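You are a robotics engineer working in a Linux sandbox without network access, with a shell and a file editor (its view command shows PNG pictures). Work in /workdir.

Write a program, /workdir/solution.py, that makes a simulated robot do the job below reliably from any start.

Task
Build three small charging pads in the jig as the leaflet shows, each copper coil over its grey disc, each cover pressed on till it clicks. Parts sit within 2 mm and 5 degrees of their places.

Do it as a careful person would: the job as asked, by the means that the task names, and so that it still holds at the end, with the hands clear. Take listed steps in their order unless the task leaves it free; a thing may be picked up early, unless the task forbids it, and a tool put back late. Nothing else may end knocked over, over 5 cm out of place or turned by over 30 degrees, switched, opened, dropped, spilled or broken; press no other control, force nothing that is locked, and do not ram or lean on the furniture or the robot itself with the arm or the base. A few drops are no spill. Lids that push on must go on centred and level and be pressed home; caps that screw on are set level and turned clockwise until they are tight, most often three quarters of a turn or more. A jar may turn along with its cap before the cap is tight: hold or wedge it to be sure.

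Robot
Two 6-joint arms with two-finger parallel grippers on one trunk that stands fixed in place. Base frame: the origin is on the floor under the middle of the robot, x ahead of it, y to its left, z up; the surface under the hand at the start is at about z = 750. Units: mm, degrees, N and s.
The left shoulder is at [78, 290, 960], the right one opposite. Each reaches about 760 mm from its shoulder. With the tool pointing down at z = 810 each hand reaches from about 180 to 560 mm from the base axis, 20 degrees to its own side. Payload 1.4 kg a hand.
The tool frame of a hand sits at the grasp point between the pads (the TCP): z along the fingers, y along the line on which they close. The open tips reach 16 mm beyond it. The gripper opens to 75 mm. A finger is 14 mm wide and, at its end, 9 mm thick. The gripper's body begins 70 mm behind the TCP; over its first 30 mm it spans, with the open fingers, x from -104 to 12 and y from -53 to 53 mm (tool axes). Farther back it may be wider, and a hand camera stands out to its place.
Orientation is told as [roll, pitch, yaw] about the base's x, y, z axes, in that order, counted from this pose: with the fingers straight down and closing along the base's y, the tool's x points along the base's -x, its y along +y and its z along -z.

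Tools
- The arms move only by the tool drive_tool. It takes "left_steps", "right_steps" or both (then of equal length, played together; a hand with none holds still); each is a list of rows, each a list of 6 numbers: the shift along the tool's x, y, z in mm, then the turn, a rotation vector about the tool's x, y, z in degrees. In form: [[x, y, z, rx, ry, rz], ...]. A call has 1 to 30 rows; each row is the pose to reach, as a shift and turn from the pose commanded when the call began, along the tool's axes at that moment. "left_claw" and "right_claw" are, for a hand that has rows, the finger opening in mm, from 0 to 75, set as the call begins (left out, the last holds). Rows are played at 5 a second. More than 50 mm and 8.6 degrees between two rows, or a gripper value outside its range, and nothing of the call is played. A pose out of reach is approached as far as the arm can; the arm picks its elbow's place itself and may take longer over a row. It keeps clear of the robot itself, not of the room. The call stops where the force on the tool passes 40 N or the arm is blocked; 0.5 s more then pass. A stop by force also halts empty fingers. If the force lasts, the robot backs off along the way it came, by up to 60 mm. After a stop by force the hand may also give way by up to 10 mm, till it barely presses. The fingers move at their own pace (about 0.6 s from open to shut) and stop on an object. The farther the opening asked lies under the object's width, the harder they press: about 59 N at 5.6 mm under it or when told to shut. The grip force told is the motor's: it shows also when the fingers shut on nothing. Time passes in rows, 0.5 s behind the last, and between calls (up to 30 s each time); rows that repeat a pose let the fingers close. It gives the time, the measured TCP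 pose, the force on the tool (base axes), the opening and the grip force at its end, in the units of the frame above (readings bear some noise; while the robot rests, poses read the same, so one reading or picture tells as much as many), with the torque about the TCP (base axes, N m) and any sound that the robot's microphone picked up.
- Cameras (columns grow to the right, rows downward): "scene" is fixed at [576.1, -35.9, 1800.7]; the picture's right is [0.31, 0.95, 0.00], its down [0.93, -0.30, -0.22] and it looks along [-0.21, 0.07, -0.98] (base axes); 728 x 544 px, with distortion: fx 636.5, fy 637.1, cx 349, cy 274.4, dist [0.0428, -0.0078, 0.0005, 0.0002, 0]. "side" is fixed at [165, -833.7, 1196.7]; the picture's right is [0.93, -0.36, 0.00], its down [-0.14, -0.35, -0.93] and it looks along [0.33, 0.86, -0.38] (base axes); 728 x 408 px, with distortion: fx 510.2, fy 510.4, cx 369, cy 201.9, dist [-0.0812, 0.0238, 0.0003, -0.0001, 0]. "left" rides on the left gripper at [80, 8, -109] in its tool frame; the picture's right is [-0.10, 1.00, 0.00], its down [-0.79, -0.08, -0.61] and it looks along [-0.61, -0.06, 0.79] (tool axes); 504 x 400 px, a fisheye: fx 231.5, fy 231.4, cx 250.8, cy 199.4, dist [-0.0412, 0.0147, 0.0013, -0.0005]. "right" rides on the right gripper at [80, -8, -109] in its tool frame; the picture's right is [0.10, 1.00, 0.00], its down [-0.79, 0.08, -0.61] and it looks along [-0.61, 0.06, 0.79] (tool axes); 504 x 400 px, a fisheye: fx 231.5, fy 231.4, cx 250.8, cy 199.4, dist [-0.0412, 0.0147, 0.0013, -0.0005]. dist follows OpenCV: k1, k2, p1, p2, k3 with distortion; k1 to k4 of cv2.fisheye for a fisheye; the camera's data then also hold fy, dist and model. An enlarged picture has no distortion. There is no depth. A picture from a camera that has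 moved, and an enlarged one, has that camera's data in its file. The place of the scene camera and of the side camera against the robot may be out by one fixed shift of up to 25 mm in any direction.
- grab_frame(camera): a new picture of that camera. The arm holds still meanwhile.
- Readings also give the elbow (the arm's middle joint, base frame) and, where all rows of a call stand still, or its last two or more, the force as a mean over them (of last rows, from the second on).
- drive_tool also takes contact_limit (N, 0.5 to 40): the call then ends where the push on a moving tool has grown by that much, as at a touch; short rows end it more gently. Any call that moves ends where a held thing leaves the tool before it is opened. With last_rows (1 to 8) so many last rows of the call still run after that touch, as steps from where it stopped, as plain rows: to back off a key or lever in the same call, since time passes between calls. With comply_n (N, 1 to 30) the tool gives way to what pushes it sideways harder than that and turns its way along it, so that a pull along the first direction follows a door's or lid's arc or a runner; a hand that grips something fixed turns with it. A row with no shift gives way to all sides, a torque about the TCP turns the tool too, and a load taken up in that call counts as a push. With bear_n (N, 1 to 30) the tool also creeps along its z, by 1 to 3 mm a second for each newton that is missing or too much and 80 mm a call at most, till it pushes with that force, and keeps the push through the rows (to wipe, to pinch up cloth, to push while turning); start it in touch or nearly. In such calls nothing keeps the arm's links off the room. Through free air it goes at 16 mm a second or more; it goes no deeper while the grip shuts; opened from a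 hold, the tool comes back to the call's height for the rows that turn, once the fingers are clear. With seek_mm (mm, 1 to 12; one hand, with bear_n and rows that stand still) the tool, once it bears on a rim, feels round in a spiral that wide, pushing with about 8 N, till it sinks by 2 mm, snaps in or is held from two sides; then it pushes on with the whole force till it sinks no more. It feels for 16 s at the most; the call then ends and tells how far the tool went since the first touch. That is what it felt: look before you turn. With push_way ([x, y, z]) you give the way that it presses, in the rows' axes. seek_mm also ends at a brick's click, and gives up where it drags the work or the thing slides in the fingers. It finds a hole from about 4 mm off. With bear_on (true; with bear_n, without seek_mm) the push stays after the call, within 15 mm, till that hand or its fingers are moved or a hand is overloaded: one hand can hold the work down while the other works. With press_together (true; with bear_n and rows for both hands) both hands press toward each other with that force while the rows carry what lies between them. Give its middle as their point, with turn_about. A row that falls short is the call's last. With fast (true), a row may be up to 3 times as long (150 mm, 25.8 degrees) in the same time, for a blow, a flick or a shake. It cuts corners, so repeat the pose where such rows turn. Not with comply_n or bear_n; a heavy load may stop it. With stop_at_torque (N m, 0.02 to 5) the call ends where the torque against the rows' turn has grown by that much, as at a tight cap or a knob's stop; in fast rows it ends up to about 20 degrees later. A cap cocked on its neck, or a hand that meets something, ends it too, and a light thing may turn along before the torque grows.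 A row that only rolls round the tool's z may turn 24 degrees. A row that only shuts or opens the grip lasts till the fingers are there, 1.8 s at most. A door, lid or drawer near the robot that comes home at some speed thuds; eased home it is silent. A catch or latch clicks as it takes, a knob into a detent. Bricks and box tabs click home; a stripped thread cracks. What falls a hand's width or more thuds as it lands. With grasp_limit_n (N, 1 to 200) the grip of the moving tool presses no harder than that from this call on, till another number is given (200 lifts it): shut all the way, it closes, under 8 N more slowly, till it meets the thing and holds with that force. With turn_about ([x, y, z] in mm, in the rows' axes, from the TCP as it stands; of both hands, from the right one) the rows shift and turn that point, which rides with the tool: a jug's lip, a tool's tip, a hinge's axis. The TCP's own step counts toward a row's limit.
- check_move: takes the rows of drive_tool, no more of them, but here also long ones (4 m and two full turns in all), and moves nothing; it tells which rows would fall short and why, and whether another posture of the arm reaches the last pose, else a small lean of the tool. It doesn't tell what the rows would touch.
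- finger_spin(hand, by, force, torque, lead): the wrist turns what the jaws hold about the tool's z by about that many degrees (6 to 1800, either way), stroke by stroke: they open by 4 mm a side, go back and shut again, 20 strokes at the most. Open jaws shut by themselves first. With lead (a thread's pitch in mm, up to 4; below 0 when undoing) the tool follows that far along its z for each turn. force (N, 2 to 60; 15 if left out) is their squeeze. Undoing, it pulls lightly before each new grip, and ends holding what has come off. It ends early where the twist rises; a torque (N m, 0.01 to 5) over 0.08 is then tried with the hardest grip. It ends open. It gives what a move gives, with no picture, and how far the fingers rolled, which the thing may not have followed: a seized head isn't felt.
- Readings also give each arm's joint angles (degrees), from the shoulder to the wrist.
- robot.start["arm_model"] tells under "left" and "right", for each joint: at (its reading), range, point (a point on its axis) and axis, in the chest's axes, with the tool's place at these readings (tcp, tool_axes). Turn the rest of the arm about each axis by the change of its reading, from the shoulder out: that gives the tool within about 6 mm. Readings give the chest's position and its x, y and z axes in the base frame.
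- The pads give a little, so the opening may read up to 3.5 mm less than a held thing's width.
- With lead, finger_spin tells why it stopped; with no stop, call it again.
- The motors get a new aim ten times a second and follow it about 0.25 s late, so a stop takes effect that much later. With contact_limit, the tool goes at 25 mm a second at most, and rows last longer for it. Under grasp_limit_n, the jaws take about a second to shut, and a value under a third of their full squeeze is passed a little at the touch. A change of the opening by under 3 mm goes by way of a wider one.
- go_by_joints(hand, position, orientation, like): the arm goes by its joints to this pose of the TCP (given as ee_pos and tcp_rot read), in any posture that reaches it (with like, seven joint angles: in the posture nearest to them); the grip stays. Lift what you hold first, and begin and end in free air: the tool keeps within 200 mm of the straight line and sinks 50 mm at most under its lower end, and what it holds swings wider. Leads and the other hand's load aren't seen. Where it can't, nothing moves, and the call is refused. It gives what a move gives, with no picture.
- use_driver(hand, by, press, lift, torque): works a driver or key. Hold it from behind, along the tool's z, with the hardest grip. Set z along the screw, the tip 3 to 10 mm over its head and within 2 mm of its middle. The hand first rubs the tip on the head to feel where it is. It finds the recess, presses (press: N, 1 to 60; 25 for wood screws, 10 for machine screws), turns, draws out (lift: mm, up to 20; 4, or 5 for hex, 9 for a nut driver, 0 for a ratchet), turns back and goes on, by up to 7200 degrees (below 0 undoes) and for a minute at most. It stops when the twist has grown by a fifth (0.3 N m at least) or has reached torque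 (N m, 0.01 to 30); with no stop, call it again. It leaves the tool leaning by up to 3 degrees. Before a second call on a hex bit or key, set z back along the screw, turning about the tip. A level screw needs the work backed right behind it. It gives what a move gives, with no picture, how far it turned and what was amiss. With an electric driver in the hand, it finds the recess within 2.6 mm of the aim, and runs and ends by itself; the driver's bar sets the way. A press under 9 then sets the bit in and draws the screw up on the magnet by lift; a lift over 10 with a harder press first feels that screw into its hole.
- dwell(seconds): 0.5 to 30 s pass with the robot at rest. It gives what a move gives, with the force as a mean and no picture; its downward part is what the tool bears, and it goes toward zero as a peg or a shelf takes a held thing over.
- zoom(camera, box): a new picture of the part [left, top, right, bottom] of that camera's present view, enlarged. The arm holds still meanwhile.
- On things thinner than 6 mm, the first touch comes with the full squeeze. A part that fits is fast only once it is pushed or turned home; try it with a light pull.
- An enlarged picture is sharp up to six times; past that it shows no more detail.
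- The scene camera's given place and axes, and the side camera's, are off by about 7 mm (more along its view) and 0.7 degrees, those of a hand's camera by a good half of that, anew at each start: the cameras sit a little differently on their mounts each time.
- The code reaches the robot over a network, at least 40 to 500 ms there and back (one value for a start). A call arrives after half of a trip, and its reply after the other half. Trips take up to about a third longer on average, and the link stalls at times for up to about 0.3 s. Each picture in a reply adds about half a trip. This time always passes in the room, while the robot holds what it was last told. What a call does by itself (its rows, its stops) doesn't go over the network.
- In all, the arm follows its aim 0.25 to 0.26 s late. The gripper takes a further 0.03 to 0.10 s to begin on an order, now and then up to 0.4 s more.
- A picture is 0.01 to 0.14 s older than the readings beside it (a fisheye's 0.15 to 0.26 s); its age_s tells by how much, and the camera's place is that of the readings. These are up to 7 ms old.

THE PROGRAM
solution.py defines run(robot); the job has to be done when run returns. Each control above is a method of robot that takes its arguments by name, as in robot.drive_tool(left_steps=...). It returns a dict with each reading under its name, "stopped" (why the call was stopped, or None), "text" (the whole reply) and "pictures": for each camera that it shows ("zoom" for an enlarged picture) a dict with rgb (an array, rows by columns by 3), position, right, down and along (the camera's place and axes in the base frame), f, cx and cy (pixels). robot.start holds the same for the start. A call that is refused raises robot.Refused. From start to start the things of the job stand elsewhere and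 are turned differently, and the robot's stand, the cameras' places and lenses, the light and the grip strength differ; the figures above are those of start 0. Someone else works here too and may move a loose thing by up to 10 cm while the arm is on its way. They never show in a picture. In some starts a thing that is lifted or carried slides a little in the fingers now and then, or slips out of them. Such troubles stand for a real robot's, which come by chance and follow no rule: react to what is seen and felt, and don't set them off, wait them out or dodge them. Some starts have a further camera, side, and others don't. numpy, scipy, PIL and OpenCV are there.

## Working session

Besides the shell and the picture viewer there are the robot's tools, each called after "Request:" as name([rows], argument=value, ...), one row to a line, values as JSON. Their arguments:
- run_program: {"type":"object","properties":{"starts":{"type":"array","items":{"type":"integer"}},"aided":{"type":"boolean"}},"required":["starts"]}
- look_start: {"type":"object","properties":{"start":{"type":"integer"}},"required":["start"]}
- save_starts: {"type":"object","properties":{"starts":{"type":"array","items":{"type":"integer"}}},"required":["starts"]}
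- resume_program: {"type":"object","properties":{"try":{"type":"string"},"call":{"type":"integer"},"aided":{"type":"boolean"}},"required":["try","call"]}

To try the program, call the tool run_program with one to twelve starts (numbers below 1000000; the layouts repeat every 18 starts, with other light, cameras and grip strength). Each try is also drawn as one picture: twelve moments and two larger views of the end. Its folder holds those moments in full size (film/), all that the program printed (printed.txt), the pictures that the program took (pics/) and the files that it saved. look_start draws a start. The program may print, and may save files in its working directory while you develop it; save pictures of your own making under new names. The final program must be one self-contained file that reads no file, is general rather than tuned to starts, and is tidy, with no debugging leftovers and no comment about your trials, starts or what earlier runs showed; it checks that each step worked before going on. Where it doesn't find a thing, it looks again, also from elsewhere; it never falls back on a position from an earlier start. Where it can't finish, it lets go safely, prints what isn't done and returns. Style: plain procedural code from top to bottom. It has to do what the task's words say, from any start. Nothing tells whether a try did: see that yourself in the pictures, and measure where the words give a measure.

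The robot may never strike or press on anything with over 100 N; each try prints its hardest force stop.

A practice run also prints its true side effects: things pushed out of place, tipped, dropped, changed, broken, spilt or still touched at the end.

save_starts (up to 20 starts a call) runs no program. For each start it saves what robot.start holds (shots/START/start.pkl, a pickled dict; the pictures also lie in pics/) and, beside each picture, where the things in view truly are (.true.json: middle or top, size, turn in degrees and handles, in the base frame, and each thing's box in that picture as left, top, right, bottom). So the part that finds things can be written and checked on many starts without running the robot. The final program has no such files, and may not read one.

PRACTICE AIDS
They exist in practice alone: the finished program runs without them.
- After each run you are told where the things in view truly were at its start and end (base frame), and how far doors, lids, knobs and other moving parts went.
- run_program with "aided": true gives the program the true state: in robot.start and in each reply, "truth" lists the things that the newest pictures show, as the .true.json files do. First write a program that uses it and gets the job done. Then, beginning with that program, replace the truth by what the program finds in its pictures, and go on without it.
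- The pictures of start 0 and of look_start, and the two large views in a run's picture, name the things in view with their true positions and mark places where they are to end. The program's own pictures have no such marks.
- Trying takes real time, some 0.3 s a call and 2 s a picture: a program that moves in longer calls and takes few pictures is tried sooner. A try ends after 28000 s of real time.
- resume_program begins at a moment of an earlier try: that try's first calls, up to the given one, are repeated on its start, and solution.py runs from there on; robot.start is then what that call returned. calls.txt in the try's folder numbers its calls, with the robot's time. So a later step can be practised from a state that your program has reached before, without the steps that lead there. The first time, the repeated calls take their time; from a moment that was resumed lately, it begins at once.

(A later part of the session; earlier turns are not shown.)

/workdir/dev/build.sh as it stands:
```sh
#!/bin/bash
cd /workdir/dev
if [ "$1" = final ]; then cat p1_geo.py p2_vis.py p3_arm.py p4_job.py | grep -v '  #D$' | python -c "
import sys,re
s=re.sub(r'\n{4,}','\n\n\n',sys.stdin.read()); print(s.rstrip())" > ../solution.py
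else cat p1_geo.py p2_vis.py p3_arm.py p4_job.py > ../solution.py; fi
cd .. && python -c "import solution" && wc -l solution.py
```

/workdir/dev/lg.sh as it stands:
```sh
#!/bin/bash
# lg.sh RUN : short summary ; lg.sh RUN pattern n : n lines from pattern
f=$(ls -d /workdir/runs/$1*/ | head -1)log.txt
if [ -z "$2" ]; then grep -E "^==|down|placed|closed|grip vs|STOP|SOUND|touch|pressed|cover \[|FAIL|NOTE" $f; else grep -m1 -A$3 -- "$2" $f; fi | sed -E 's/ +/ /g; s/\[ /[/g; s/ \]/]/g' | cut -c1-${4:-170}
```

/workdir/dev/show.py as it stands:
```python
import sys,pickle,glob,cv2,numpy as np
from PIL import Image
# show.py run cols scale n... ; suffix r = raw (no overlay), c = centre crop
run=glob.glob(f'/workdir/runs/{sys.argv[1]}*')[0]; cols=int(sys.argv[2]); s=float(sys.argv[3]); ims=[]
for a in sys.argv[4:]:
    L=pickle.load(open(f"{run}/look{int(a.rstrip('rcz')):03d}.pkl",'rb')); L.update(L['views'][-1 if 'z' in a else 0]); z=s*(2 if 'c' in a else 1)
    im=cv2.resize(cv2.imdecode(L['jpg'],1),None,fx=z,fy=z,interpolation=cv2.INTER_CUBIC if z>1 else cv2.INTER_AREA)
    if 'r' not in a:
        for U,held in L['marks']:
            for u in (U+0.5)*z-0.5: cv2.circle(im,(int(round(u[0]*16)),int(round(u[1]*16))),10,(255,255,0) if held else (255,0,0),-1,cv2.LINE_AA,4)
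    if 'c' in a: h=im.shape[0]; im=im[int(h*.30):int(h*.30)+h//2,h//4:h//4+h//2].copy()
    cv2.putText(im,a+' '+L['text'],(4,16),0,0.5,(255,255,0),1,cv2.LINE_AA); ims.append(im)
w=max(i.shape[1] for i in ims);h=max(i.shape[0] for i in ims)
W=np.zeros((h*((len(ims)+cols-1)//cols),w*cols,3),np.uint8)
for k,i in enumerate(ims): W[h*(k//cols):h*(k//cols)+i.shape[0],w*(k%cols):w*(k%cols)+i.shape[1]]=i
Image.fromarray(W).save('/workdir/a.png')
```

```bash
cd /workdir; dev/lg.sh 018_start6 "== disc" 75 150 | grep -E "look|==|down|closed|placed" | head -44
```

```text
== disc [528.5 146.32 766.] nest 0 left pitch 10 [14.93 14.93 24.93 20.2 20.2 25.2 25.51 25.51 25.51]
 look 56 l 0.60 [0.6 0.6 0.6] off [-0.19 -2.45 -0.11 -0.45 -0.11 -0.14] pe:0.78/163 di:0.40/66 di:0.44/57 di:0.48/53 co:0.50/55 bo:0.56/147 ra:0.85/74
 look 57 l 0.56 [0.59 0.59] off [-0.38 -0.3 0.03 -0.14 0.02 -0.11] pe:0.73/269 di:0.40/222 di:0.38/79 di:0.48/58 co:0.37/42 bo:0.56/149 ra:0.85/73 cpu
 look 58 l 0.54 off [0.48 0.35 -0.2 -0.06 -0.05 0.06] pe:0.72/258 di:0.33/226 di:0.37/70 di:0.44/60 co:0.39/33 bo:0.61/98 ra:0.85/72 cpu 0.6
 look 59 l 0.53 off [-0.08 -0.06 -0.12 0.01 -0. 0.06] pe:0.71/246 di:0.32/226 di:0.34/60 di:0.44/60 co:0.38/32 bo:0.59/96 ra:0.85/72 cpu 0.6
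 closed 44.0
 look 60 l 0.53 off [-0.05 -0.2 0.05 0.09 -0.05 -0.06] pe:0.70/244 di:0.33/213 di:0.34/84 di:0.43/60 co:0.37/31 bo:0.59/96 ra:0.85/72 cpu 0.6
 look 61 l 0.59 [0.61 0.61] off [0.43 0.08 -0.18 -0.09 0.18 -0.04] pe:0.72/213 di:0.41/124 di:0.48/56 co:0.43/49 bo:0.57/155 ra:0.86/74 he:0.45/221 cp
 look 62 l 0.54 [0.54 0.54 0.54] off [-0.21 0.83 0.57 0.1 -0.18 0.02] pe:0.86/54 bo:0.44/80 bo:0.43/47 bo:0.44/95 ji:0.61/386 ra:0.89/26 sh:0.42/43 sh
 look 63 l 0.57 [0.55 0.55] off [-0.15 -0.74 -0.28 0.02 -0.04 -0.06] pe:0.77/124 di:0.40/59 di:0.39/46 bo:0.64/298 bo:0.44/102 ji:0.58/522 ra:0.86/20 
 look 64 l 0.57 off [-0.42 -0.47 0.03 -0.14 0.13 -0.15] pe:0.77/115 di:0.41/52 di:0.36/42 bo:0.64/297 bo:0.45/104 ji:0.57/539 ra:0.87/19 sh:0.56/410 s
 look 65 l 0.57 off [-0.25 -0.15 -0.01 -0.01 -0.03 -0.01] pe:0.77/116 di:0.41/57 di:0.35/41 bo:0.64/302 bo:0.45/104 ji:0.58/528 ra:0.88/20 sh:0.56/415
 look 66 l 0.56 off [0.48 0.35 0.47 0.07 -0.14 -0.02] pe:0.76/114 di:0.33/37 bo:0.65/303 bo:0.47/107 ji:0.54/567 ra:0.87/19 sh:0.55/502 sh:0.54/241 he
 down 0.5 [-0.41 -0.2 2.51 -1.76 -1.31 0.27] lowest 2.72 [-4.8 4.3 2.2]
 look 67 l 0.53 [0.54 0.54] off [0.15 0.09 -0.67 -0.02 0.24 0.09] pe:0.73/167 di:0.33/216 di:0.30/78 di:0.28/77 bo:0.61/323 bo:0.41/15 bo:0.45/99 ji:0
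 placed [-0.62 0.29 1.58 0.29 -1.72 -0.27] match 0.33
== disc [526.52 70.63 766.] nest 1 left pitch 15 [20.2 25.2 25.51 25.51]
 look 68 l 0.57 [0.57 0.57 0.57] off [-0.56 1.9 0.43 0.06 -0.17 0.27] pe:0.75/207 di:0.41/67 di:0.46/55 co:0.39/37 co:0.52/53 bo:0.55/179 bo:0.51/124 
 look 69 l 0.53 [0.55 0.55] off [0.45 0.49 -0.04 0.08 0.03 0.07] pe:0.68/310 di:0.40/221 di:0.38/69 co:0.38/51 co:0.46/57 bo:0.57/214 bo:0.48/89 cpu 1
 look 70 l 0.52 off [-0.49 -0.1 0.12 0.15 -0.01 -0.07] pe:0.66/284 di:0.36/224 di:0.36/51 co:0.35/52 co:0.43/58 bo:0.62/222 bo:0.51/67 cpu 0.6
 look 71 l 0.51 off [0.26 -0.45 -0.1 -0.08 0.1 -0.02] pe:0.65/281 di:0.34/225 di:0.34/53 co:0.34/52 co:0.43/59 bo:0.62/219 bo:0.52/57 cpu 0.6
 look 72 l 0.51 off [-0.48 -0.44 -0.28 -0. -0.03 0.] pe:0.65/271 di:0.35/225 di:0.33/44 co:0.33/53 co:0.43/59 bo:0.61/225 bo:0.53/51 cpu 0.7
 look 73 l 0.40 off [1.4 -0.05 -0.42 -0.37 0.92 0.03] pe:0.42/284 di:0.23/225 di:0.30/54 co:0.33/52 co:0.39/58 bo:0.62/218 bo:0.48/57 cpu 0.6
 look 74 l 0.51 off [-1.05 -0.5 0.51 0.45 -0.75 -0.06] pe:0.66/273 di:0.32/223 di:0.34/38 co:0.34/53 co:0.42/59 bo:0.61/223 bo:0.54/58 cpu 0.7
 look 75 l 0.51 off [-0.17 0.07 0.05 -0.08 0. -0.11] pe:0.66/274 di:0.34/224 di:0.32/43 co:0.33/53 co:0.42/60 bo:0.62/226 bo:0.52/50 cpu 0.6
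 closed 44.2
 look 76 l 0.51 off [0.15 0.12 -0.04 0.09 0.01 0.03] pe:0.66/279 di:0.33/217 di:0.36/68 co:0.34/53 co:0.43/60 bo:0.61/226 bo:0.53/50 cpu 0.7
 look 77 l 0.54 [0.56 0.56] off [-0.06 0.43 0.01 0.03 -0.09 0.09] pe:0.67/271 di:0.41/110 co:0.39/50 co:0.49/57 bo:0.55/208 bo:0.49/113 he:0.43/224 cp
 look 78 l 0.52 [0.52 0.52] off [-1.16 -0.2 -0.2 0.05 0.14 -0.03] pe:0.84/65 di:0.42/74 bo:0.43/95 bo:0.49/62 bo:0.43/55 ji:0.59/547 sh:0.48/244 sh:0.
 look 79 l 0.54 [0.53 0.53] off [0.11 0.13 -0.52 0.06 -0. -0.01] pe:0.75/148 di:0.48/83 di:0.27/24 co:0.40/96 bo:0.48/102 bo:0.63/298 bo:0.30/33 ji:0.
 look 80 l 0.55 off [0.52 0.45 -0.25 0.03 -0.03 0.04] pe:0.76/143 di:0.49/84 di:0.31/26 co:0.41/95 bo:0.49/103 bo:0.65/301 bo:0.31/19 ji:0.54/632 sh:0
```

```bash
cd /workdir; wc -l dev/p*.py; cat build.sh; cat dev/p1_geo.py
```

```text
  228 dev/p1_geo.py
  287 dev/p2_vis.py
  374 dev/p3_arm.py
  214 dev/p4_job.py
   10 dev/plot.py
 1113 total
"""Builds three charging pads in the jig: shells, ferrite discs, coils, circuit boards, then covers.

The scene camera gives a map of the table. The hand cameras match edge models of the things against their
pictures, which tells where the hand truly is and how a part sits in it. Units are mm, degrees and N.
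"""
import itertools
import pickle, time  #D

import cv2
import numpy as np

np.set_printoptions(precision=2, suppress=True, linewidth=220)  #D
say = print  #D
def print(*a): say(*a, file=open('log.txt', 'a'))  #D
# ---------------------------------------------------------------- poses

UP = np.array([0.0, 0.0, 1.0])
POINTING_DOWN = np.diag([-1.0, 1.0, -1.0])


def pose(p=(0, 0, 0), R=None):
    T = np.eye(4)
    T[:3, 3] = p
    if R is not None:
        T[:3, :3] = R
    return T


def turn(v):
    """Rotation matrix of a rotation vector in degrees."""
    return cv2.Rodrigues(np.radians(np.asarray(v, float)))[0]


def turn_vector(R):
    return np.degrees(cv2.Rodrigues(np.ascontiguousarray(R))[0].ravel())


def flat(x, y, z, yaw=0):
    return pose((x, y, z), turn((0, 0, yaw)))


def inv(T):
    return pose(-T[:3, :3].T @ T[:3, 3], T[:3, :3].T)


def apply(T, P):
    return np.asarray(P, float) @ T[:3, :3].T + T[:3, 3]


def gap(A, B):
    """Shift and turn from pose A to pose B, in the axes both are given in."""
    return np.concatenate([B[:3, 3] - A[:3, 3], turn_vector(B[:3, :3] @ A[:3, :3].T)])


def nudged(T, d):
    return pose(T[:3, 3] + d[:3], turn(d[3:]) @ T[:3, :3])


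def raised(T, height):
    return pose(T[:3, 3] + height * UP, T[:3, :3])


def yaw_of(T):
    return np.degrees(np.arctan2(T[1, 0], T[0, 0]))


def tilt_of(T):
    return np.degrees(np.arccos(np.clip(T[2, 2], -1, 1)))


def tool_axes(angles):
    """The tool's axes for the robot's [roll, pitch, yaw]."""
    roll, pitch, yaw = angles
    return turn((0, 0, yaw)) @ turn((0, pitch, 0)) @ turn((roll, 0, 0)) @ POINTING_DOWN


def tool_angles(T):
    R = T[:3, :3] @ POINTING_DOWN
    return np.degrees([np.arctan2(R[2, 1], R[2, 2]), -np.arcsin(R[2, 0]), np.arctan2(R[1, 0], R[0, 0])])


# ---------------------------------------------------------------- edge models

ANY, DARK, LIGHT, REDDER = (0, 0, 0), (-1, -1, -1), (1, 1, 1), (1, 0, 0)


def ring(r, z, x=0.0, y=0.0, n=32):
    a = np.arange(n) * 2 * np.pi / n
    return np.c_[x + r * np.cos(a), y + r * np.sin(a), np.full(n, z)]


def rounded(hx, hy, r, z, n=3):
    out = []
    for k, (sx, sy) in enumerate(((1, 1), (-1, 1), (-1, -1), (1, -1))):
        a = (k + np.arange(n + 1) / n) * np.pi / 2
        out.append(np.c_[sx * (hx - r) + r * np.cos(a), sy * (hy - r) + r * np.sin(a), np.full(n + 1, z)])
    return np.vstack(out)


def square(x0, x1, y0, y1, z):
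    y0, y1 = sorted((y0, y1))
    return np.array([[x0, y0, z], [x1, y0, z], [x1, y1, z], [x0, y1, z]], float)


def solid(*rings, weight=1.0, tone=ANY, foot=True):
    """A convex body through stacked rings of equally many corners.

    tone is the colour it is expected to have over its background; foot tells whether its lowest edge shows.
    """
    V = np.array(rings)
    n = V.shape[1]
    side = np.cross(np.roll(V[1:], -1, 1) - V[:-1], V[1:] - np.roll(V[:-1], -1, 1))
    side /= np.linalg.norm(side, axis=2, keepdims=True)
    up = np.tile(UP, (1, n, 1))
    faces = np.concatenate([-up, side, up])
    around = np.concatenate([V, np.roll(V, -1, 1), faces[:-1], faces[1:]], 2)[0 if foot else 1:]
    upright = np.concatenate([V[:-1], V[1:], side, np.roll(side, 1, 1)], 2)
    planes = np.r_[np.c_[side.reshape(-1, 3), (side * V[:-1]).sum(2).ravel()],
                   [[0, 0, -1, -V[0, 0, 2]], [0, 0, 1, V[-1, 0, 2]]]]
    mid = V.mean((0, 1))
    return dict(edges=np.r_[around.reshape(-1, 12), upright.reshape(-1, 12)], planes=planes, weight=weight,
                tone=tone, ball=np.r_[mid, np.linalg.norm(V - mid, axis=2).max()])


def block(x0, x1, y0, y1, z0, z1, **looks):
    return solid(square(x0, x1, y0, y1, z0), square(x0, x1, y0, y1, z1), **looks)


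def post(r, z0, z1, chamfer, x, y, **looks):
    return solid(ring(r, z0, x, y, 16), ring(r, z1 - 1, x, y, 16), ring(r - chamfer, z1, x, y, 16), **looks)


def mark(loop, tone=ANY):
    """An outline on a top face."""
    out = 0.001 * np.cross(np.roll(loop, -1, 0) - loop, UP)
    return dict(edges=np.c_[loop, np.roll(loop, -1, 0), out + UP, out - UP], weight=1.0, tone=tone)


def contour(points, outward):
    """A dark silhouette line of a finger as the hand's camera sees it."""
    P = np.array(points, float)
    facing, out = np.tile([0.6, 0, -0.8], (len(P) - 1, 1)), 0.001 * np.array(outward)
    return dict(edges=np.c_[P[:-1], P[1:], out + facing, out - facing], weight=1.0, tone=DARK)


def model(pieces, step=1.5):
    """Points along the pieces' edges, with direction, both face normals, weight and tone."""
    E = np.vstack([p['edges'] for p in pieces])
    W = np.concatenate([np.full(len(p['edges']), p['weight']) for p in pieces])
    tone = np.vstack([np.tile(p['tone'], (len(p['edges']), 1)) for p in pieces])
    D = E[:, 3:6] - E[:, :3]
    L = np.linalg.norm(D, axis=1)
    n = np.maximum(1, np.round(L / step).astype(int))
    k = np.repeat(np.arange(len(E)), n)
    t = np.concatenate([(np.arange(i) + 0.5) / i for i in n])
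    solids = [p for p in pieces if 'planes' in p]
    return dict(P=E[k, :3] + t[:, None] * D[k], D=(D / L[:, None])[k], N1=E[k, 6:9], N2=E[k, 9:12],
                W=(W * np.minimum(1, L / step))[k], tone=tone[k],
                planes=[p['planes'] for p in solids], balls=np.array([p['ball'] for p in solids]).reshape(-1, 4))


# ---------------------------------------------------------------- the things
# A part's frame lies in the middle of its underside, with x along a pad's length and the tab at -x.
# A tray's frame lies at the height on which its parts rest.

TABLE, RESTING = 750.0, 766.0
FLOOR, POST_X, PINS_X = 3.9, 10.5, -24.55
NESTS = (100, 0, -100)
FINGERTIP = np.array([[7.0, 0, 17.2], [-4.9, 0, 17.2]])


def nest(y):
    pieces = [block(-35.7, 35.7, y - 20.8, y + 20.8, -9.7, 0), block(39.5, 43.4, y - 22, y + 22, -9.7, 4.7)]
    for s in (1, -1):
        pieces.append(block(-43.4, -39.5, y + 7 * s, y + 22 * s, -9.7, 4.7))
        pieces += [block(x, x + 14, y + 28.5 * s, y + 32.4 * s, -9.7, 4.7) for x in (-36, 22)]
    return pieces


def peg(y):
    return [post(4, 0, 6, 1, 29.5, y, foot=False),
            solid(ring(11, -11, 29.5, y, 16), ring(11, 0, 29.5, y, 16), weight=0.4)]


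def finger_bulk(s):
    rings = [square(x, 7.8, 0, s * t, z) for x, t, z in ((-52, 27, -66), (-24, 7.5, -10), (-5, 2.5, 16))]
    return [solid(rings[0], rings[1], weight=0), solid(rings[1], rings[2], weight=0)]


def finger_outline(s):
    return [contour([(7, 0, 16), (-4.9, 0, 15.6), (-24, 0, -10), (-31.8, 0, -25)], (0, -s, 0)),
            contour([(7, 0, 16), (7, 1.2 * s, 16)], (0.6, 0, 0.8)),
            contour([(7.8, 3.1 * s, 13), (7.8, 7.5 * s, -12), (7.8, 14.9 * s, -30)], (0, s, 0))]


MODELS = {
    'jig': model([mark(square(-55.4, 55, -154.3, 154.3, -9.7), REDDER)] + sum(map(nest, NESTS), []), 2),
    'peg board': model([mark(square(-65, 65, -225, 225, -11), REDDER)]
                       + sum(map(peg, range(-190, 191, 76)), []), 2),
    'rack': model([mark(square(-140, 140, -52.5, 52.5, -11), REDDER)], 2),
    'shell': model([solid(rounded(39, 28, 9, 0), rounded(39, 28, 9, 2.3), tone=DARK),
                    mark(rounded(36.65, 25.6, 6.8, 2.8), LIGHT), block(-51, -39, -4.9, 4.9, 0, 2.4, tone=DARK),
                    mark(square(-50, -42.5, 0.7, 3.5, 2.5), LIGHT), mark(square(-50, -42.5, -3.5, -0.7, 2.5), LIGHT),
                    post(4.4, FLOOR, 9.75, 1, POST_X, 0, tone=DARK), post(1.4, FLOOR, 9.15, 0.9, PINS_X, 14, tone=DARK),
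                    post(2.4, FLOOR, 9.15, 0.9, PINS_X, -14, tone=DARK)]),
    'disc': model([solid(ring(22.5, 0), ring(22.5, 1.9), tone=DARK), mark(ring(5.3, 1.93, n=16))]),
    'coil': model([solid(ring(19.8, 0), ring(19.8, 1.7), tone=(0, -1, -1)), mark(ring(5.2, 1.73, n=16), DARK),
                   mark(ring(8.6, 1.73, n=24), LIGHT)]),
    'board': model([block(-8.45, 8.45, -22, 22, 0, 1.5, tone=(-1, 0, 0)), mark(ring(2.13, 1.53, 0, 14, 12)),
                    mark(ring(3.1, 1.53, 0, -14, 12)), block(-8.3, -4.15, -5.5, 5.5, 1.53, 4.45, tone=REDDER),
                    block(-2, 6, 0, 8, 1.53, 2.7, tone=DARK)], 1),
    'cover': model([solid(rounded(39, 28, 9, 0), rounded(39, 28, 9, 9), rounded(38.5, 27.5, 8.5, 10)),
                    mark(rounded(34.05, 23, 4.9, 10.05), DARK)]),
}
FINGER_BULKS = {s: model(finger_bulk(s), 50) for s in (1, -1)}
PALM = model([block(-104, 12, -53, 53, -100, -65, weight=0)], 50)
FINGER_OUTLINES = {s: model(finger_outline(s), 1) for s in (1, -1)}

# What each fixture looks like, and the parts it is stocked with.
STOCK = [
    ('peg board', [('disc', flat(29.5, y, 0)) for y in (190, 114, 38)]
     + [('coil', flat(29.5, y, 0)) for y in (-190, -114, -38)] + [('board', flat(-47.4, y, 0)) for y in NESTS]),
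    ('jig', []),
    ('rack', [('shell', flat(x, 0, 0, 90)) for x in (-100, 0, 100)]),
    ('rack', [('cover', flat(x, 0, 0, 90)) for x in (-100, 0, 100)]),
]

cat: build.sh: No such file or directory
```

```bash
cd /workdir; cat dev/p2_vis.py
```

```text
# ---------------------------------------------------------------- matching models to pictures
# A body is a dict with a model, its pose T and sigma, how far T may be off (0 where it is fixed).

def cam_pose(pic):
    R = np.array([pic['right'], pic['down'], pic['along']], float).T
    return pose(pic['position'], turn(turn_vector(R)))


def pixels(pic, Q):
    """Pixels of points given in the camera's frame."""
    z = np.maximum(Q[..., 2], 1.0)
    return np.stack([pic['cx'] + pic['f'] * Q[..., 0] / z, pic['cy'] + pic['f'] * Q[..., 1] / z], -1)


def sample(img, U):
    U = np.asarray(U, np.float32)
    return cv2.remap(img, U[..., 0].copy(), U[..., 1].copy(), cv2.INTER_LINEAR, borderMode=cv2.BORDER_REPLICATE)


def slopes(pic):
    if 'slopes' not in pic:
        img = cv2.GaussianBlur(np.sqrt(pic['rgb'].astype(np.float32) + 10) * 20, (0, 0), 0.8)
        pic['slopes'] = cv2.Scharr(img, -1, 1, 0) / 32, cv2.Scharr(img, -1, 0, 1) / 32
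    return pic['slopes']


def hidden(body, eye, P):
    """Which points P lie behind the body's solids as seen from eye."""
    m, back = body['model'], inv(body['T'])
    P, eye = apply(back, P), apply(back, eye)
    V = eye - P
    V /= np.linalg.norm(V, axis=1, keepdims=True)
    to_ball = m['balls'][:, None, :3] - P
    along, radius = (to_ball * V).sum(2), m['balls'][:, 3:]
    passes = (along > -radius) & ((to_ball ** 2).sum(2) - along ** 2 < radius ** 2)
    out = np.zeros(len(P), bool)
    for k in np.flatnonzero(passes.any(1)):
        near, planes = passes[k], m['planes'][k]
        rate = V[near] @ planes[:, :3].T
        t = (planes[:, 3] - 0.02 - P[near] @ planes[:, :3].T) / np.where(np.abs(rate) < 1e-9, 1e-9, rate)
        out[near] |= np.where(rate <= -1e-9, t, 0.1).max(1).clip(0.1) < np.where(rate > -1e-9, t, 1e9).min(1)
    return out


def outline(pic, C, body, others):
    """The body's edge points that show from camera pose C: places, pixels, outward normals, weights, tones."""
    m = body['model']
    B = inv(C) @ body['T']
    V = inv(B)[:3, 3] - m['P']
    V /= np.linalg.norm(V, axis=1, keepdims=True)
    f1, f2 = (V * m['N1']).sum(1), (V * m['N2']).sum(1)
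    crease = (m['N1'] * m['N2']).sum(1) < 0.8
    Q = apply(B, m['P'])
    U = pixels(pic, Q)
    keep = ((f1 * f2 < 0) | (crease & (f1 > 0.08) & (f2 > 0.08))) & (Q[:, 2] > 20) & (m['W'] > 0)
    keep &= (U > 3).all(1) & (U < np.array(pic['rgb'].shape[1::-1]) - 4).all(1) & (Q[:, 2] < pic['f'] * 1.1)
    i = np.flatnonzero(keep)
    P = apply(body['T'], m['P'])
    for other in others:
        if len(i):
            i = i[~hidden(other, C[:3, 3], P[i])]
    T = pixels(pic, Q[i] + 0.1 * m['D'][i] @ B[:3, :3].T) - U[i]
    size = np.linalg.norm(T, axis=1) + 1e-9
    N = np.c_[-T[:, 1], T[:, 0]] / size[:, None]
    rim = (f1 * f2 < 0)[i, None]
    N1, N2 = m['N1'][i], m['N2'][i]
    drop = np.round(N1[:, 2:] - N2[:, 2:])
    out = np.where(rim, N1 + N2, (N2 - N1) * np.where(drop < 0, -1, 1))
    N[((pixels(pic, Q[i] + 0.1 * out @ B[:3, :3].T) - U[i]) * N).sum(1) < 0] *= -1
    return P[i], U[i], N, m['W'][i] * np.minimum(1, size * 10 / 3), np.where(rim, m['tone'][i], np.abs(drop))


def edge_peaks(pic, U, N, tone, reach, keep=4):
    """Offsets along the normals N of the strongest picture edges near U, and their strengths (0 to 1)."""
    s = np.arange(-reach, reach + 1, dtype=np.float32)
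    T = np.c_[N[:, 1], -N[:, 0]]
    X = U[:, None] + s[None, :, None] * N[:, None]
    gx, gy = (sum(sample(g, X + k * T[:, None]) for k in (-1.5, 0, 1.5)) / 3 for g in slopes(pic))
    across = gx * N[:, None, :1] + gy * N[:, None, 1:]
    g = np.sqrt((across ** 2).mean(2))
    wrong = (across * tone[:, None]).sum(2)[:, 1:-1] > 0
    skew = np.sqrt(((gx * T[:, None, :1] + gy * T[:, None, 1:]) ** 2).mean(2))
    a, b, c = g[:, :-2], g[:, 1:-1], g[:, 2:]
    clear = np.maximum(b - 1.5 * skew[:, 1:-1] - 0.5, 0)
    power = np.where((b > a) & (b >= c) & ~wrong, clear / (clear + 4), 0)
    at = s[1:-1] + 0.5 * (a - c) / np.minimum(a - 2 * b + c, -1e-6) * (power > 0)
    best = np.argsort(-power * np.exp(-0.3 * (s[1:-1] / reach) ** 2), 1)[:, :keep]
    return np.take_along_axis(at, best, 1), np.take_along_axis(power, best, 1)


def fit(pics, C, cam_sigma, bodies, widths, guess=None):
    """Moves the camera pose C and copies of the bodies till their edges lie on the picture's edges.

    A body marked held rides with the camera, and one may bring its own pics. Returns the camera pose and the
    copies, each with seen (how much edge is in view), match (0 to 1) and left (the sigma that remains).
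    """
    start, bodies, C0 = bodies, [dict(b, seen=0.0, match=0.0, left=b['sigma']) for b in bodies], C
    sigma = np.concatenate([cam_sigma] + [b['sigma'] for b in bodies]).astype(float)
    free = np.flatnonzero(sigma > 0)
    x, left = np.zeros(len(sigma)), np.zeros(len(sigma))
    if guess:
        bodies = [dict(b, T=other['T']) for b, other in zip(bodies, guess)]
        x[6:] = np.concatenate([gap(a['T'], b['T']) for a, b in zip(start, bodies)]) * (sigma[6:] > 0)
    for width in widths:
        rows = []
        for k, b, view in [(k, b, view) for k, b in enumerate(bodies) for view in b.get('pics', pics)]:
            P, U, N, weight, tone = outline(view, C, b, bodies)
            if len(P):
                Q = apply(inv(C), P)
                G = np.c_[N, -(N * Q[:, :2]).sum(1) / Q[:, 2]] * (view['f'] / Q[:, 2:]) @ C[:3, :3].T
                J = np.zeros((len(P), len(sigma)))
                J[:, 6 + 6 * k:12 + 6 * k] = np.c_[G, np.radians(np.cross(P - b['T'][:3, 3], G))]
                if not b.get('held'):
                    J[:, :6] = -np.c_[G, np.radians(np.cross(P - C[:3, 3], G))]
                at, power = edge_peaks(view, U, N, tone, int(2.5 * width + 2))
                rows.append((J[:, free], at, power, weight, np.full(len(P), k)))
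        if not rows:
            break
        J, at, power, weight, owner = (np.concatenate(r) for r in zip(*rows))
        d = np.zeros(len(free))
        for w in np.geomspace(width, max(0.8, width / 2), 6):
            pull = power * np.exp(-0.5 * ((at - (J @ d)[:, None]) / w) ** 2)
            trust = weight * pull.sum(1) / (pull.sum(1) + 0.3) / (3 * w * w)
            aim = (pull * at).sum(1) / (pull.sum(1) + 1e-9)
            H = (J.T * trust) @ J + np.diag(sigma[free] ** -2.0)
            d = np.linalg.solve(H, J.T @ (trust * aim) - x[free] / sigma[free] ** 2)
        x[free] += d
        left[free] = np.sqrt(np.diag(np.linalg.inv(H)))
        C = nudged(C0, x[:6])
        hit = (power * np.exp(-0.5 * ((at - (J @ d)[:, None]) / 1.2) ** 2)).max(1)
        for k, b in enumerate(bodies):
            own = slice(6 + 6 * k, 12 + 6 * k)
            b['T'] = (C @ inv(C0) if b.get('held') else np.eye(4)) @ nudged(start[k]['T'], x[own])
            b['left'] = left[own].copy()
            b['seen'] = weight[owner == k].sum()
            b['match'] = (weight * hit)[owner == k].sum() / (b['seen'] + 1e-9)
    return C, bodies


def overall_match(bodies):
    bodies = [b for b in bodies if not b.get('held')]
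    return sum(b['match'] * b['seen'] for b in bodies) / (sum(b['seen'] for b in bodies) + 10)


def edge_maps(pic, cell):
    """Edge strength on a grid of cell pixels: 16 directions in which the picture darkens, then 8 of either sign."""
    if ('maps', cell) not in pic:
        gx, gy = (g @ np.float32([0.7, 0.15, 0.15]) for g in slopes(pic))
        size = np.hypot(gx, gy) + 1e-6
        g = np.maximum(size - 1, 0)
        g /= g + 5
        maps = []
        for a in np.arange(16) * np.pi / 8:
            along = np.maximum(-(gx * np.float32(np.cos(a)) + gy * np.float32(np.sin(a))) / size, 0)
            maps.append(cv2.dilate(g * along ** 12, np.ones((cell + 1, cell + 1), np.uint8)))
        maps += [np.maximum(maps[k], maps[k + 8]) for k in range(8)]
        maps = np.array([cv2.GaussianBlur(m, (0, 0), 0.5 * cell)[::cell, ::cell] for m in maps])
        pic['maps', cell] = maps - maps.mean((1, 2), keepdims=True)
    return pic['maps', cell]


def probes(pic, C, bodies, others, count):
    """An even choice of the edge points that show, and the edge map that belongs to each."""
    P, _, N, W, tone = (np.concatenate(r) for r in zip(*(outline(pic, C, b, others) for b in bodies)))
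    if len(P) == 0:
        return P, np.zeros(0, int)
    pick = np.unique(np.searchsorted(np.cumsum(W), np.linspace(0, W.sum() * 0.999, count)))
    bins = np.round(np.arctan2(N[:, 1], N[:, 0]) * 8 / np.pi).astype(int)
    return P[pick], np.where(tone[:, 0] == 0, 16 + bins % 8, (bins + 8 * (tone[:, 0] < 0)) % 16)[pick]


def best_shifts(pic, cell, U, bins, reach):
    """Shifts in pixels, up to reach, at which the points U fall on edges, as (score, shift)."""
    maps = edge_maps(pic, cell)
    ru, rv = np.ceil(np.array(reach) / cell).astype(int)
    score = np.zeros((2 * rv + 1, 2 * ru + 1), np.float32)
    for k, (u, v) in zip(bins, np.round(U / cell).astype(int) - (ru, rv)):
        patch = maps[k, max(v, 0):max(v + 2 * rv + 1, 0), max(u, 0):max(u + 2 * ru + 1, 0)]
        score[max(-v, 0):, max(-u, 0):][:patch.shape[0], :patch.shape[1]] += patch
    top = (score == cv2.dilate(score, np.ones((3, 3), np.uint8))) & (score > max(0.7 * score.max(), 0))
    return [(score[v, u] / len(U), np.array([u - ru, v - rv]) * cell) for v, u in zip(*np.nonzero(top))]


def distinct(found, apart, count):
    """The best few of (score, place, value) whose places differ."""
    kept = []
    for item in sorted(found, key=lambda f: -f[0]):
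        if len(kept) < count and all(np.abs(item[1] - other[1]).sum() > apart for other in kept):
            kept.append(item)
    return [value for _, _, value in kept]


def likely_cameras(pic, C, bodies, degrees, count=3):
    """Camera poses within about so many degrees of C from which the bodies' edges fall on the picture's."""
    P, bins = probes(pic, C, [b for b in bodies if not b.get('held')], bodies, 350)
    if len(P) < 10:
        return []
    mid = P[np.argsort(np.linalg.norm(P - C[:3, 3], axis=1))[:len(P) * 2 // 3]].mean(0)
    ray = mid - C[:3, 3]
    reach = np.radians(degrees) * pic['f'] * 1.2
    steps = np.linspace(-1, 1, 3 if degrees < 9 else 5) * degrees
    found = []
    for roll, closer in itertools.product(0.5 * steps, 0.008 * steps):
        K = nudged(C, np.r_[closer * ray, roll * ray / np.linalg.norm(ray)])
        for score, shift in best_shifts(pic, 4, pixels(pic, apply(inv(K), P)), bins, (reach, reach)):
            found.append((score, shift, (K, shift)))
    out = []
    for K, shift in distinct(found, 5, count):
        q = apply(inv(K), mid)
        way = K[:3, :2] @ shift * q[2] / pic['f']
        swing = np.cross(mid + way - K[:3, 3], mid - K[:3, 3]) / (q @ q)
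        out.append(nudged(K, np.r_[-0.5 * way, 0.5 * np.degrees(swing)]))
    return out


# ---------------------------------------------------------------- the view from above

AREA_X, AREA_Y, SCALE = (190, 750), (-540, 540), 1.5


def overhead(robot):
    """One straight-down picture of the work area, put together from enlarged views of the scene camera."""
    scene = robot.start['pictures']['scene']
    eye, size = np.array(scene['position'], float), np.array(scene['rgb'].shape[1::-1])
    top = dict(position=eye, right=(0, 1, 0), down=(1, 0, 0), along=(0, 0, -1), f=SCALE * (eye[2] - RESTING),
               cx=SCALE * (eye[1] - AREA_Y[0]), cy=SCALE * (eye[0] - AREA_X[0]))
    x, y = np.meshgrid(np.arange(*AREA_X, 1 / SCALE), np.arange(*AREA_Y, 1 / SCALE), indexing='ij')
    P = np.stack([x, y, np.full_like(x, RESTING)], -1)
    total, weight = np.zeros(P.shape, np.float32), np.full(x.shape + (1,), 1e-6, np.float32)
    for strip in np.array_split(P[::20, ::20], 2, 0):
        for patch in np.array_split(strip, 3, 1):
            U = pixels(scene, apply(inv(cam_pose(scene)), patch.reshape(-1, 3)))
            half = np.minimum((np.ptp(U, axis=0) + 24) / size, 1).max() * size / 2
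            mid = np.clip((U.min(0) + U.max(0)) / 2, half, size - half)
            pic = robot.zoom(camera='scene', box=np.r_[mid - half, mid + half].tolist())['pictures']['zoom']
            U = pixels(pic, apply(inv(cam_pose(pic)), P))
            inside = np.minimum(U, np.array(pic['rgb'].shape[1::-1]) - 1 - U).min(2, keepdims=True).clip(0) ** 3
            total += sample(pic['rgb'], U) * inside
            weight += inside
    return dict(top, rgb=(total / weight).astype(np.uint8))


def likely_poses(top, C, stock, yaws, count, z=RESTING):
    """Where on the table a group of (kind, pose in the group) may lie, best first."""
    x, found = np.mean(AREA_X), []
    for y, yaw in itertools.product((-300, 0, 300), yaws):
        bodies = [dict(model=MODELS[kind], T=flat(x, y, z, yaw) @ T) for kind, T in stock]
        P, bins = probes(top, C, bodies, bodies, 60 + 60 * min(len(stock), 4))
        reach = np.array([170, np.ptp(AREA_X) / 2]) * SCALE
        for score, shift in best_shifts(top, 3, pixels(top, apply(inv(C), P)), bins, reach):
            way = C[:3, :2] @ shift * (C[2, 3] - z) / top['f']
            found.append((score, way + (x, y, 0), flat(*(way + (x, y, z)), yaw)))
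    return distinct(found, 12, count)


def find_fixture(top, C, kind, stock, cam_sigma):
    """The best fit of a fixture and its parts: camera pose, then the fixture and the parts as bodies."""
    group = [(kind, np.eye(4))] + stock
    yaws = np.arange(-20, 21, 2) if kind == 'rack' else np.arange(-9, 10, 1.5)
    fits = []
    for T in likely_poses(top, C, group, yaws, 3):
        bodies = [dict(kind=k, model=MODELS[k], T=T @ slot, sigma=np.zeros(6)) for k, slot in group]
        K, bodies = fit([top], C, (10, 10, cam_sigma, 0, 0, 2), bodies, (6, 4, 3, 2, 1))
        level = raised(C, K[2, 3] - C[2, 3])
        fits.append((level, [dict(b, T=level @ inv(K) @ b['T']) for b in bodies]))
    return max(fits, key=lambda f: overall_match(f[1]), default=(C, []))


def survey(robot):
    """The fixtures and parts as bodies, and the scene camera's pose; None where a fixture is not found."""
    top = overhead(robot)
    C, bodies = cam_pose(top), []
    pickle.dump({k: v for k, v in top.items()}, open('top.pkl', 'wb'))  #D
    for kind, stock in STOCK:
        C, group = find_fixture(top, C, kind, stock, 2 if bodies else 20)
        print('survey', kind, '%.2f' % overall_match(group), group[0]['T'][:3, 3], '%.1f' % yaw_of(group[0]['T']), C[:3, 3], np.array([b['match'] for b in group]))  #D
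        if overall_match(group) < 0.25:
            return None
        group[0]['slots'] = stock
        group[0]['T'] = raised(group[0]['T'], 2 * (kind == 'jig'))
        group[0]['sigma'] = np.zeros(6) if kind == 'jig' else np.array([2, 2, 0, 0, 0, 0.4])
        for part in group[1:]:
            part.update(sigma=np.array([2, 2, 0, 0, 0, 1.0]), tray=group[0])
        bodies += group
    return bodies, C
```

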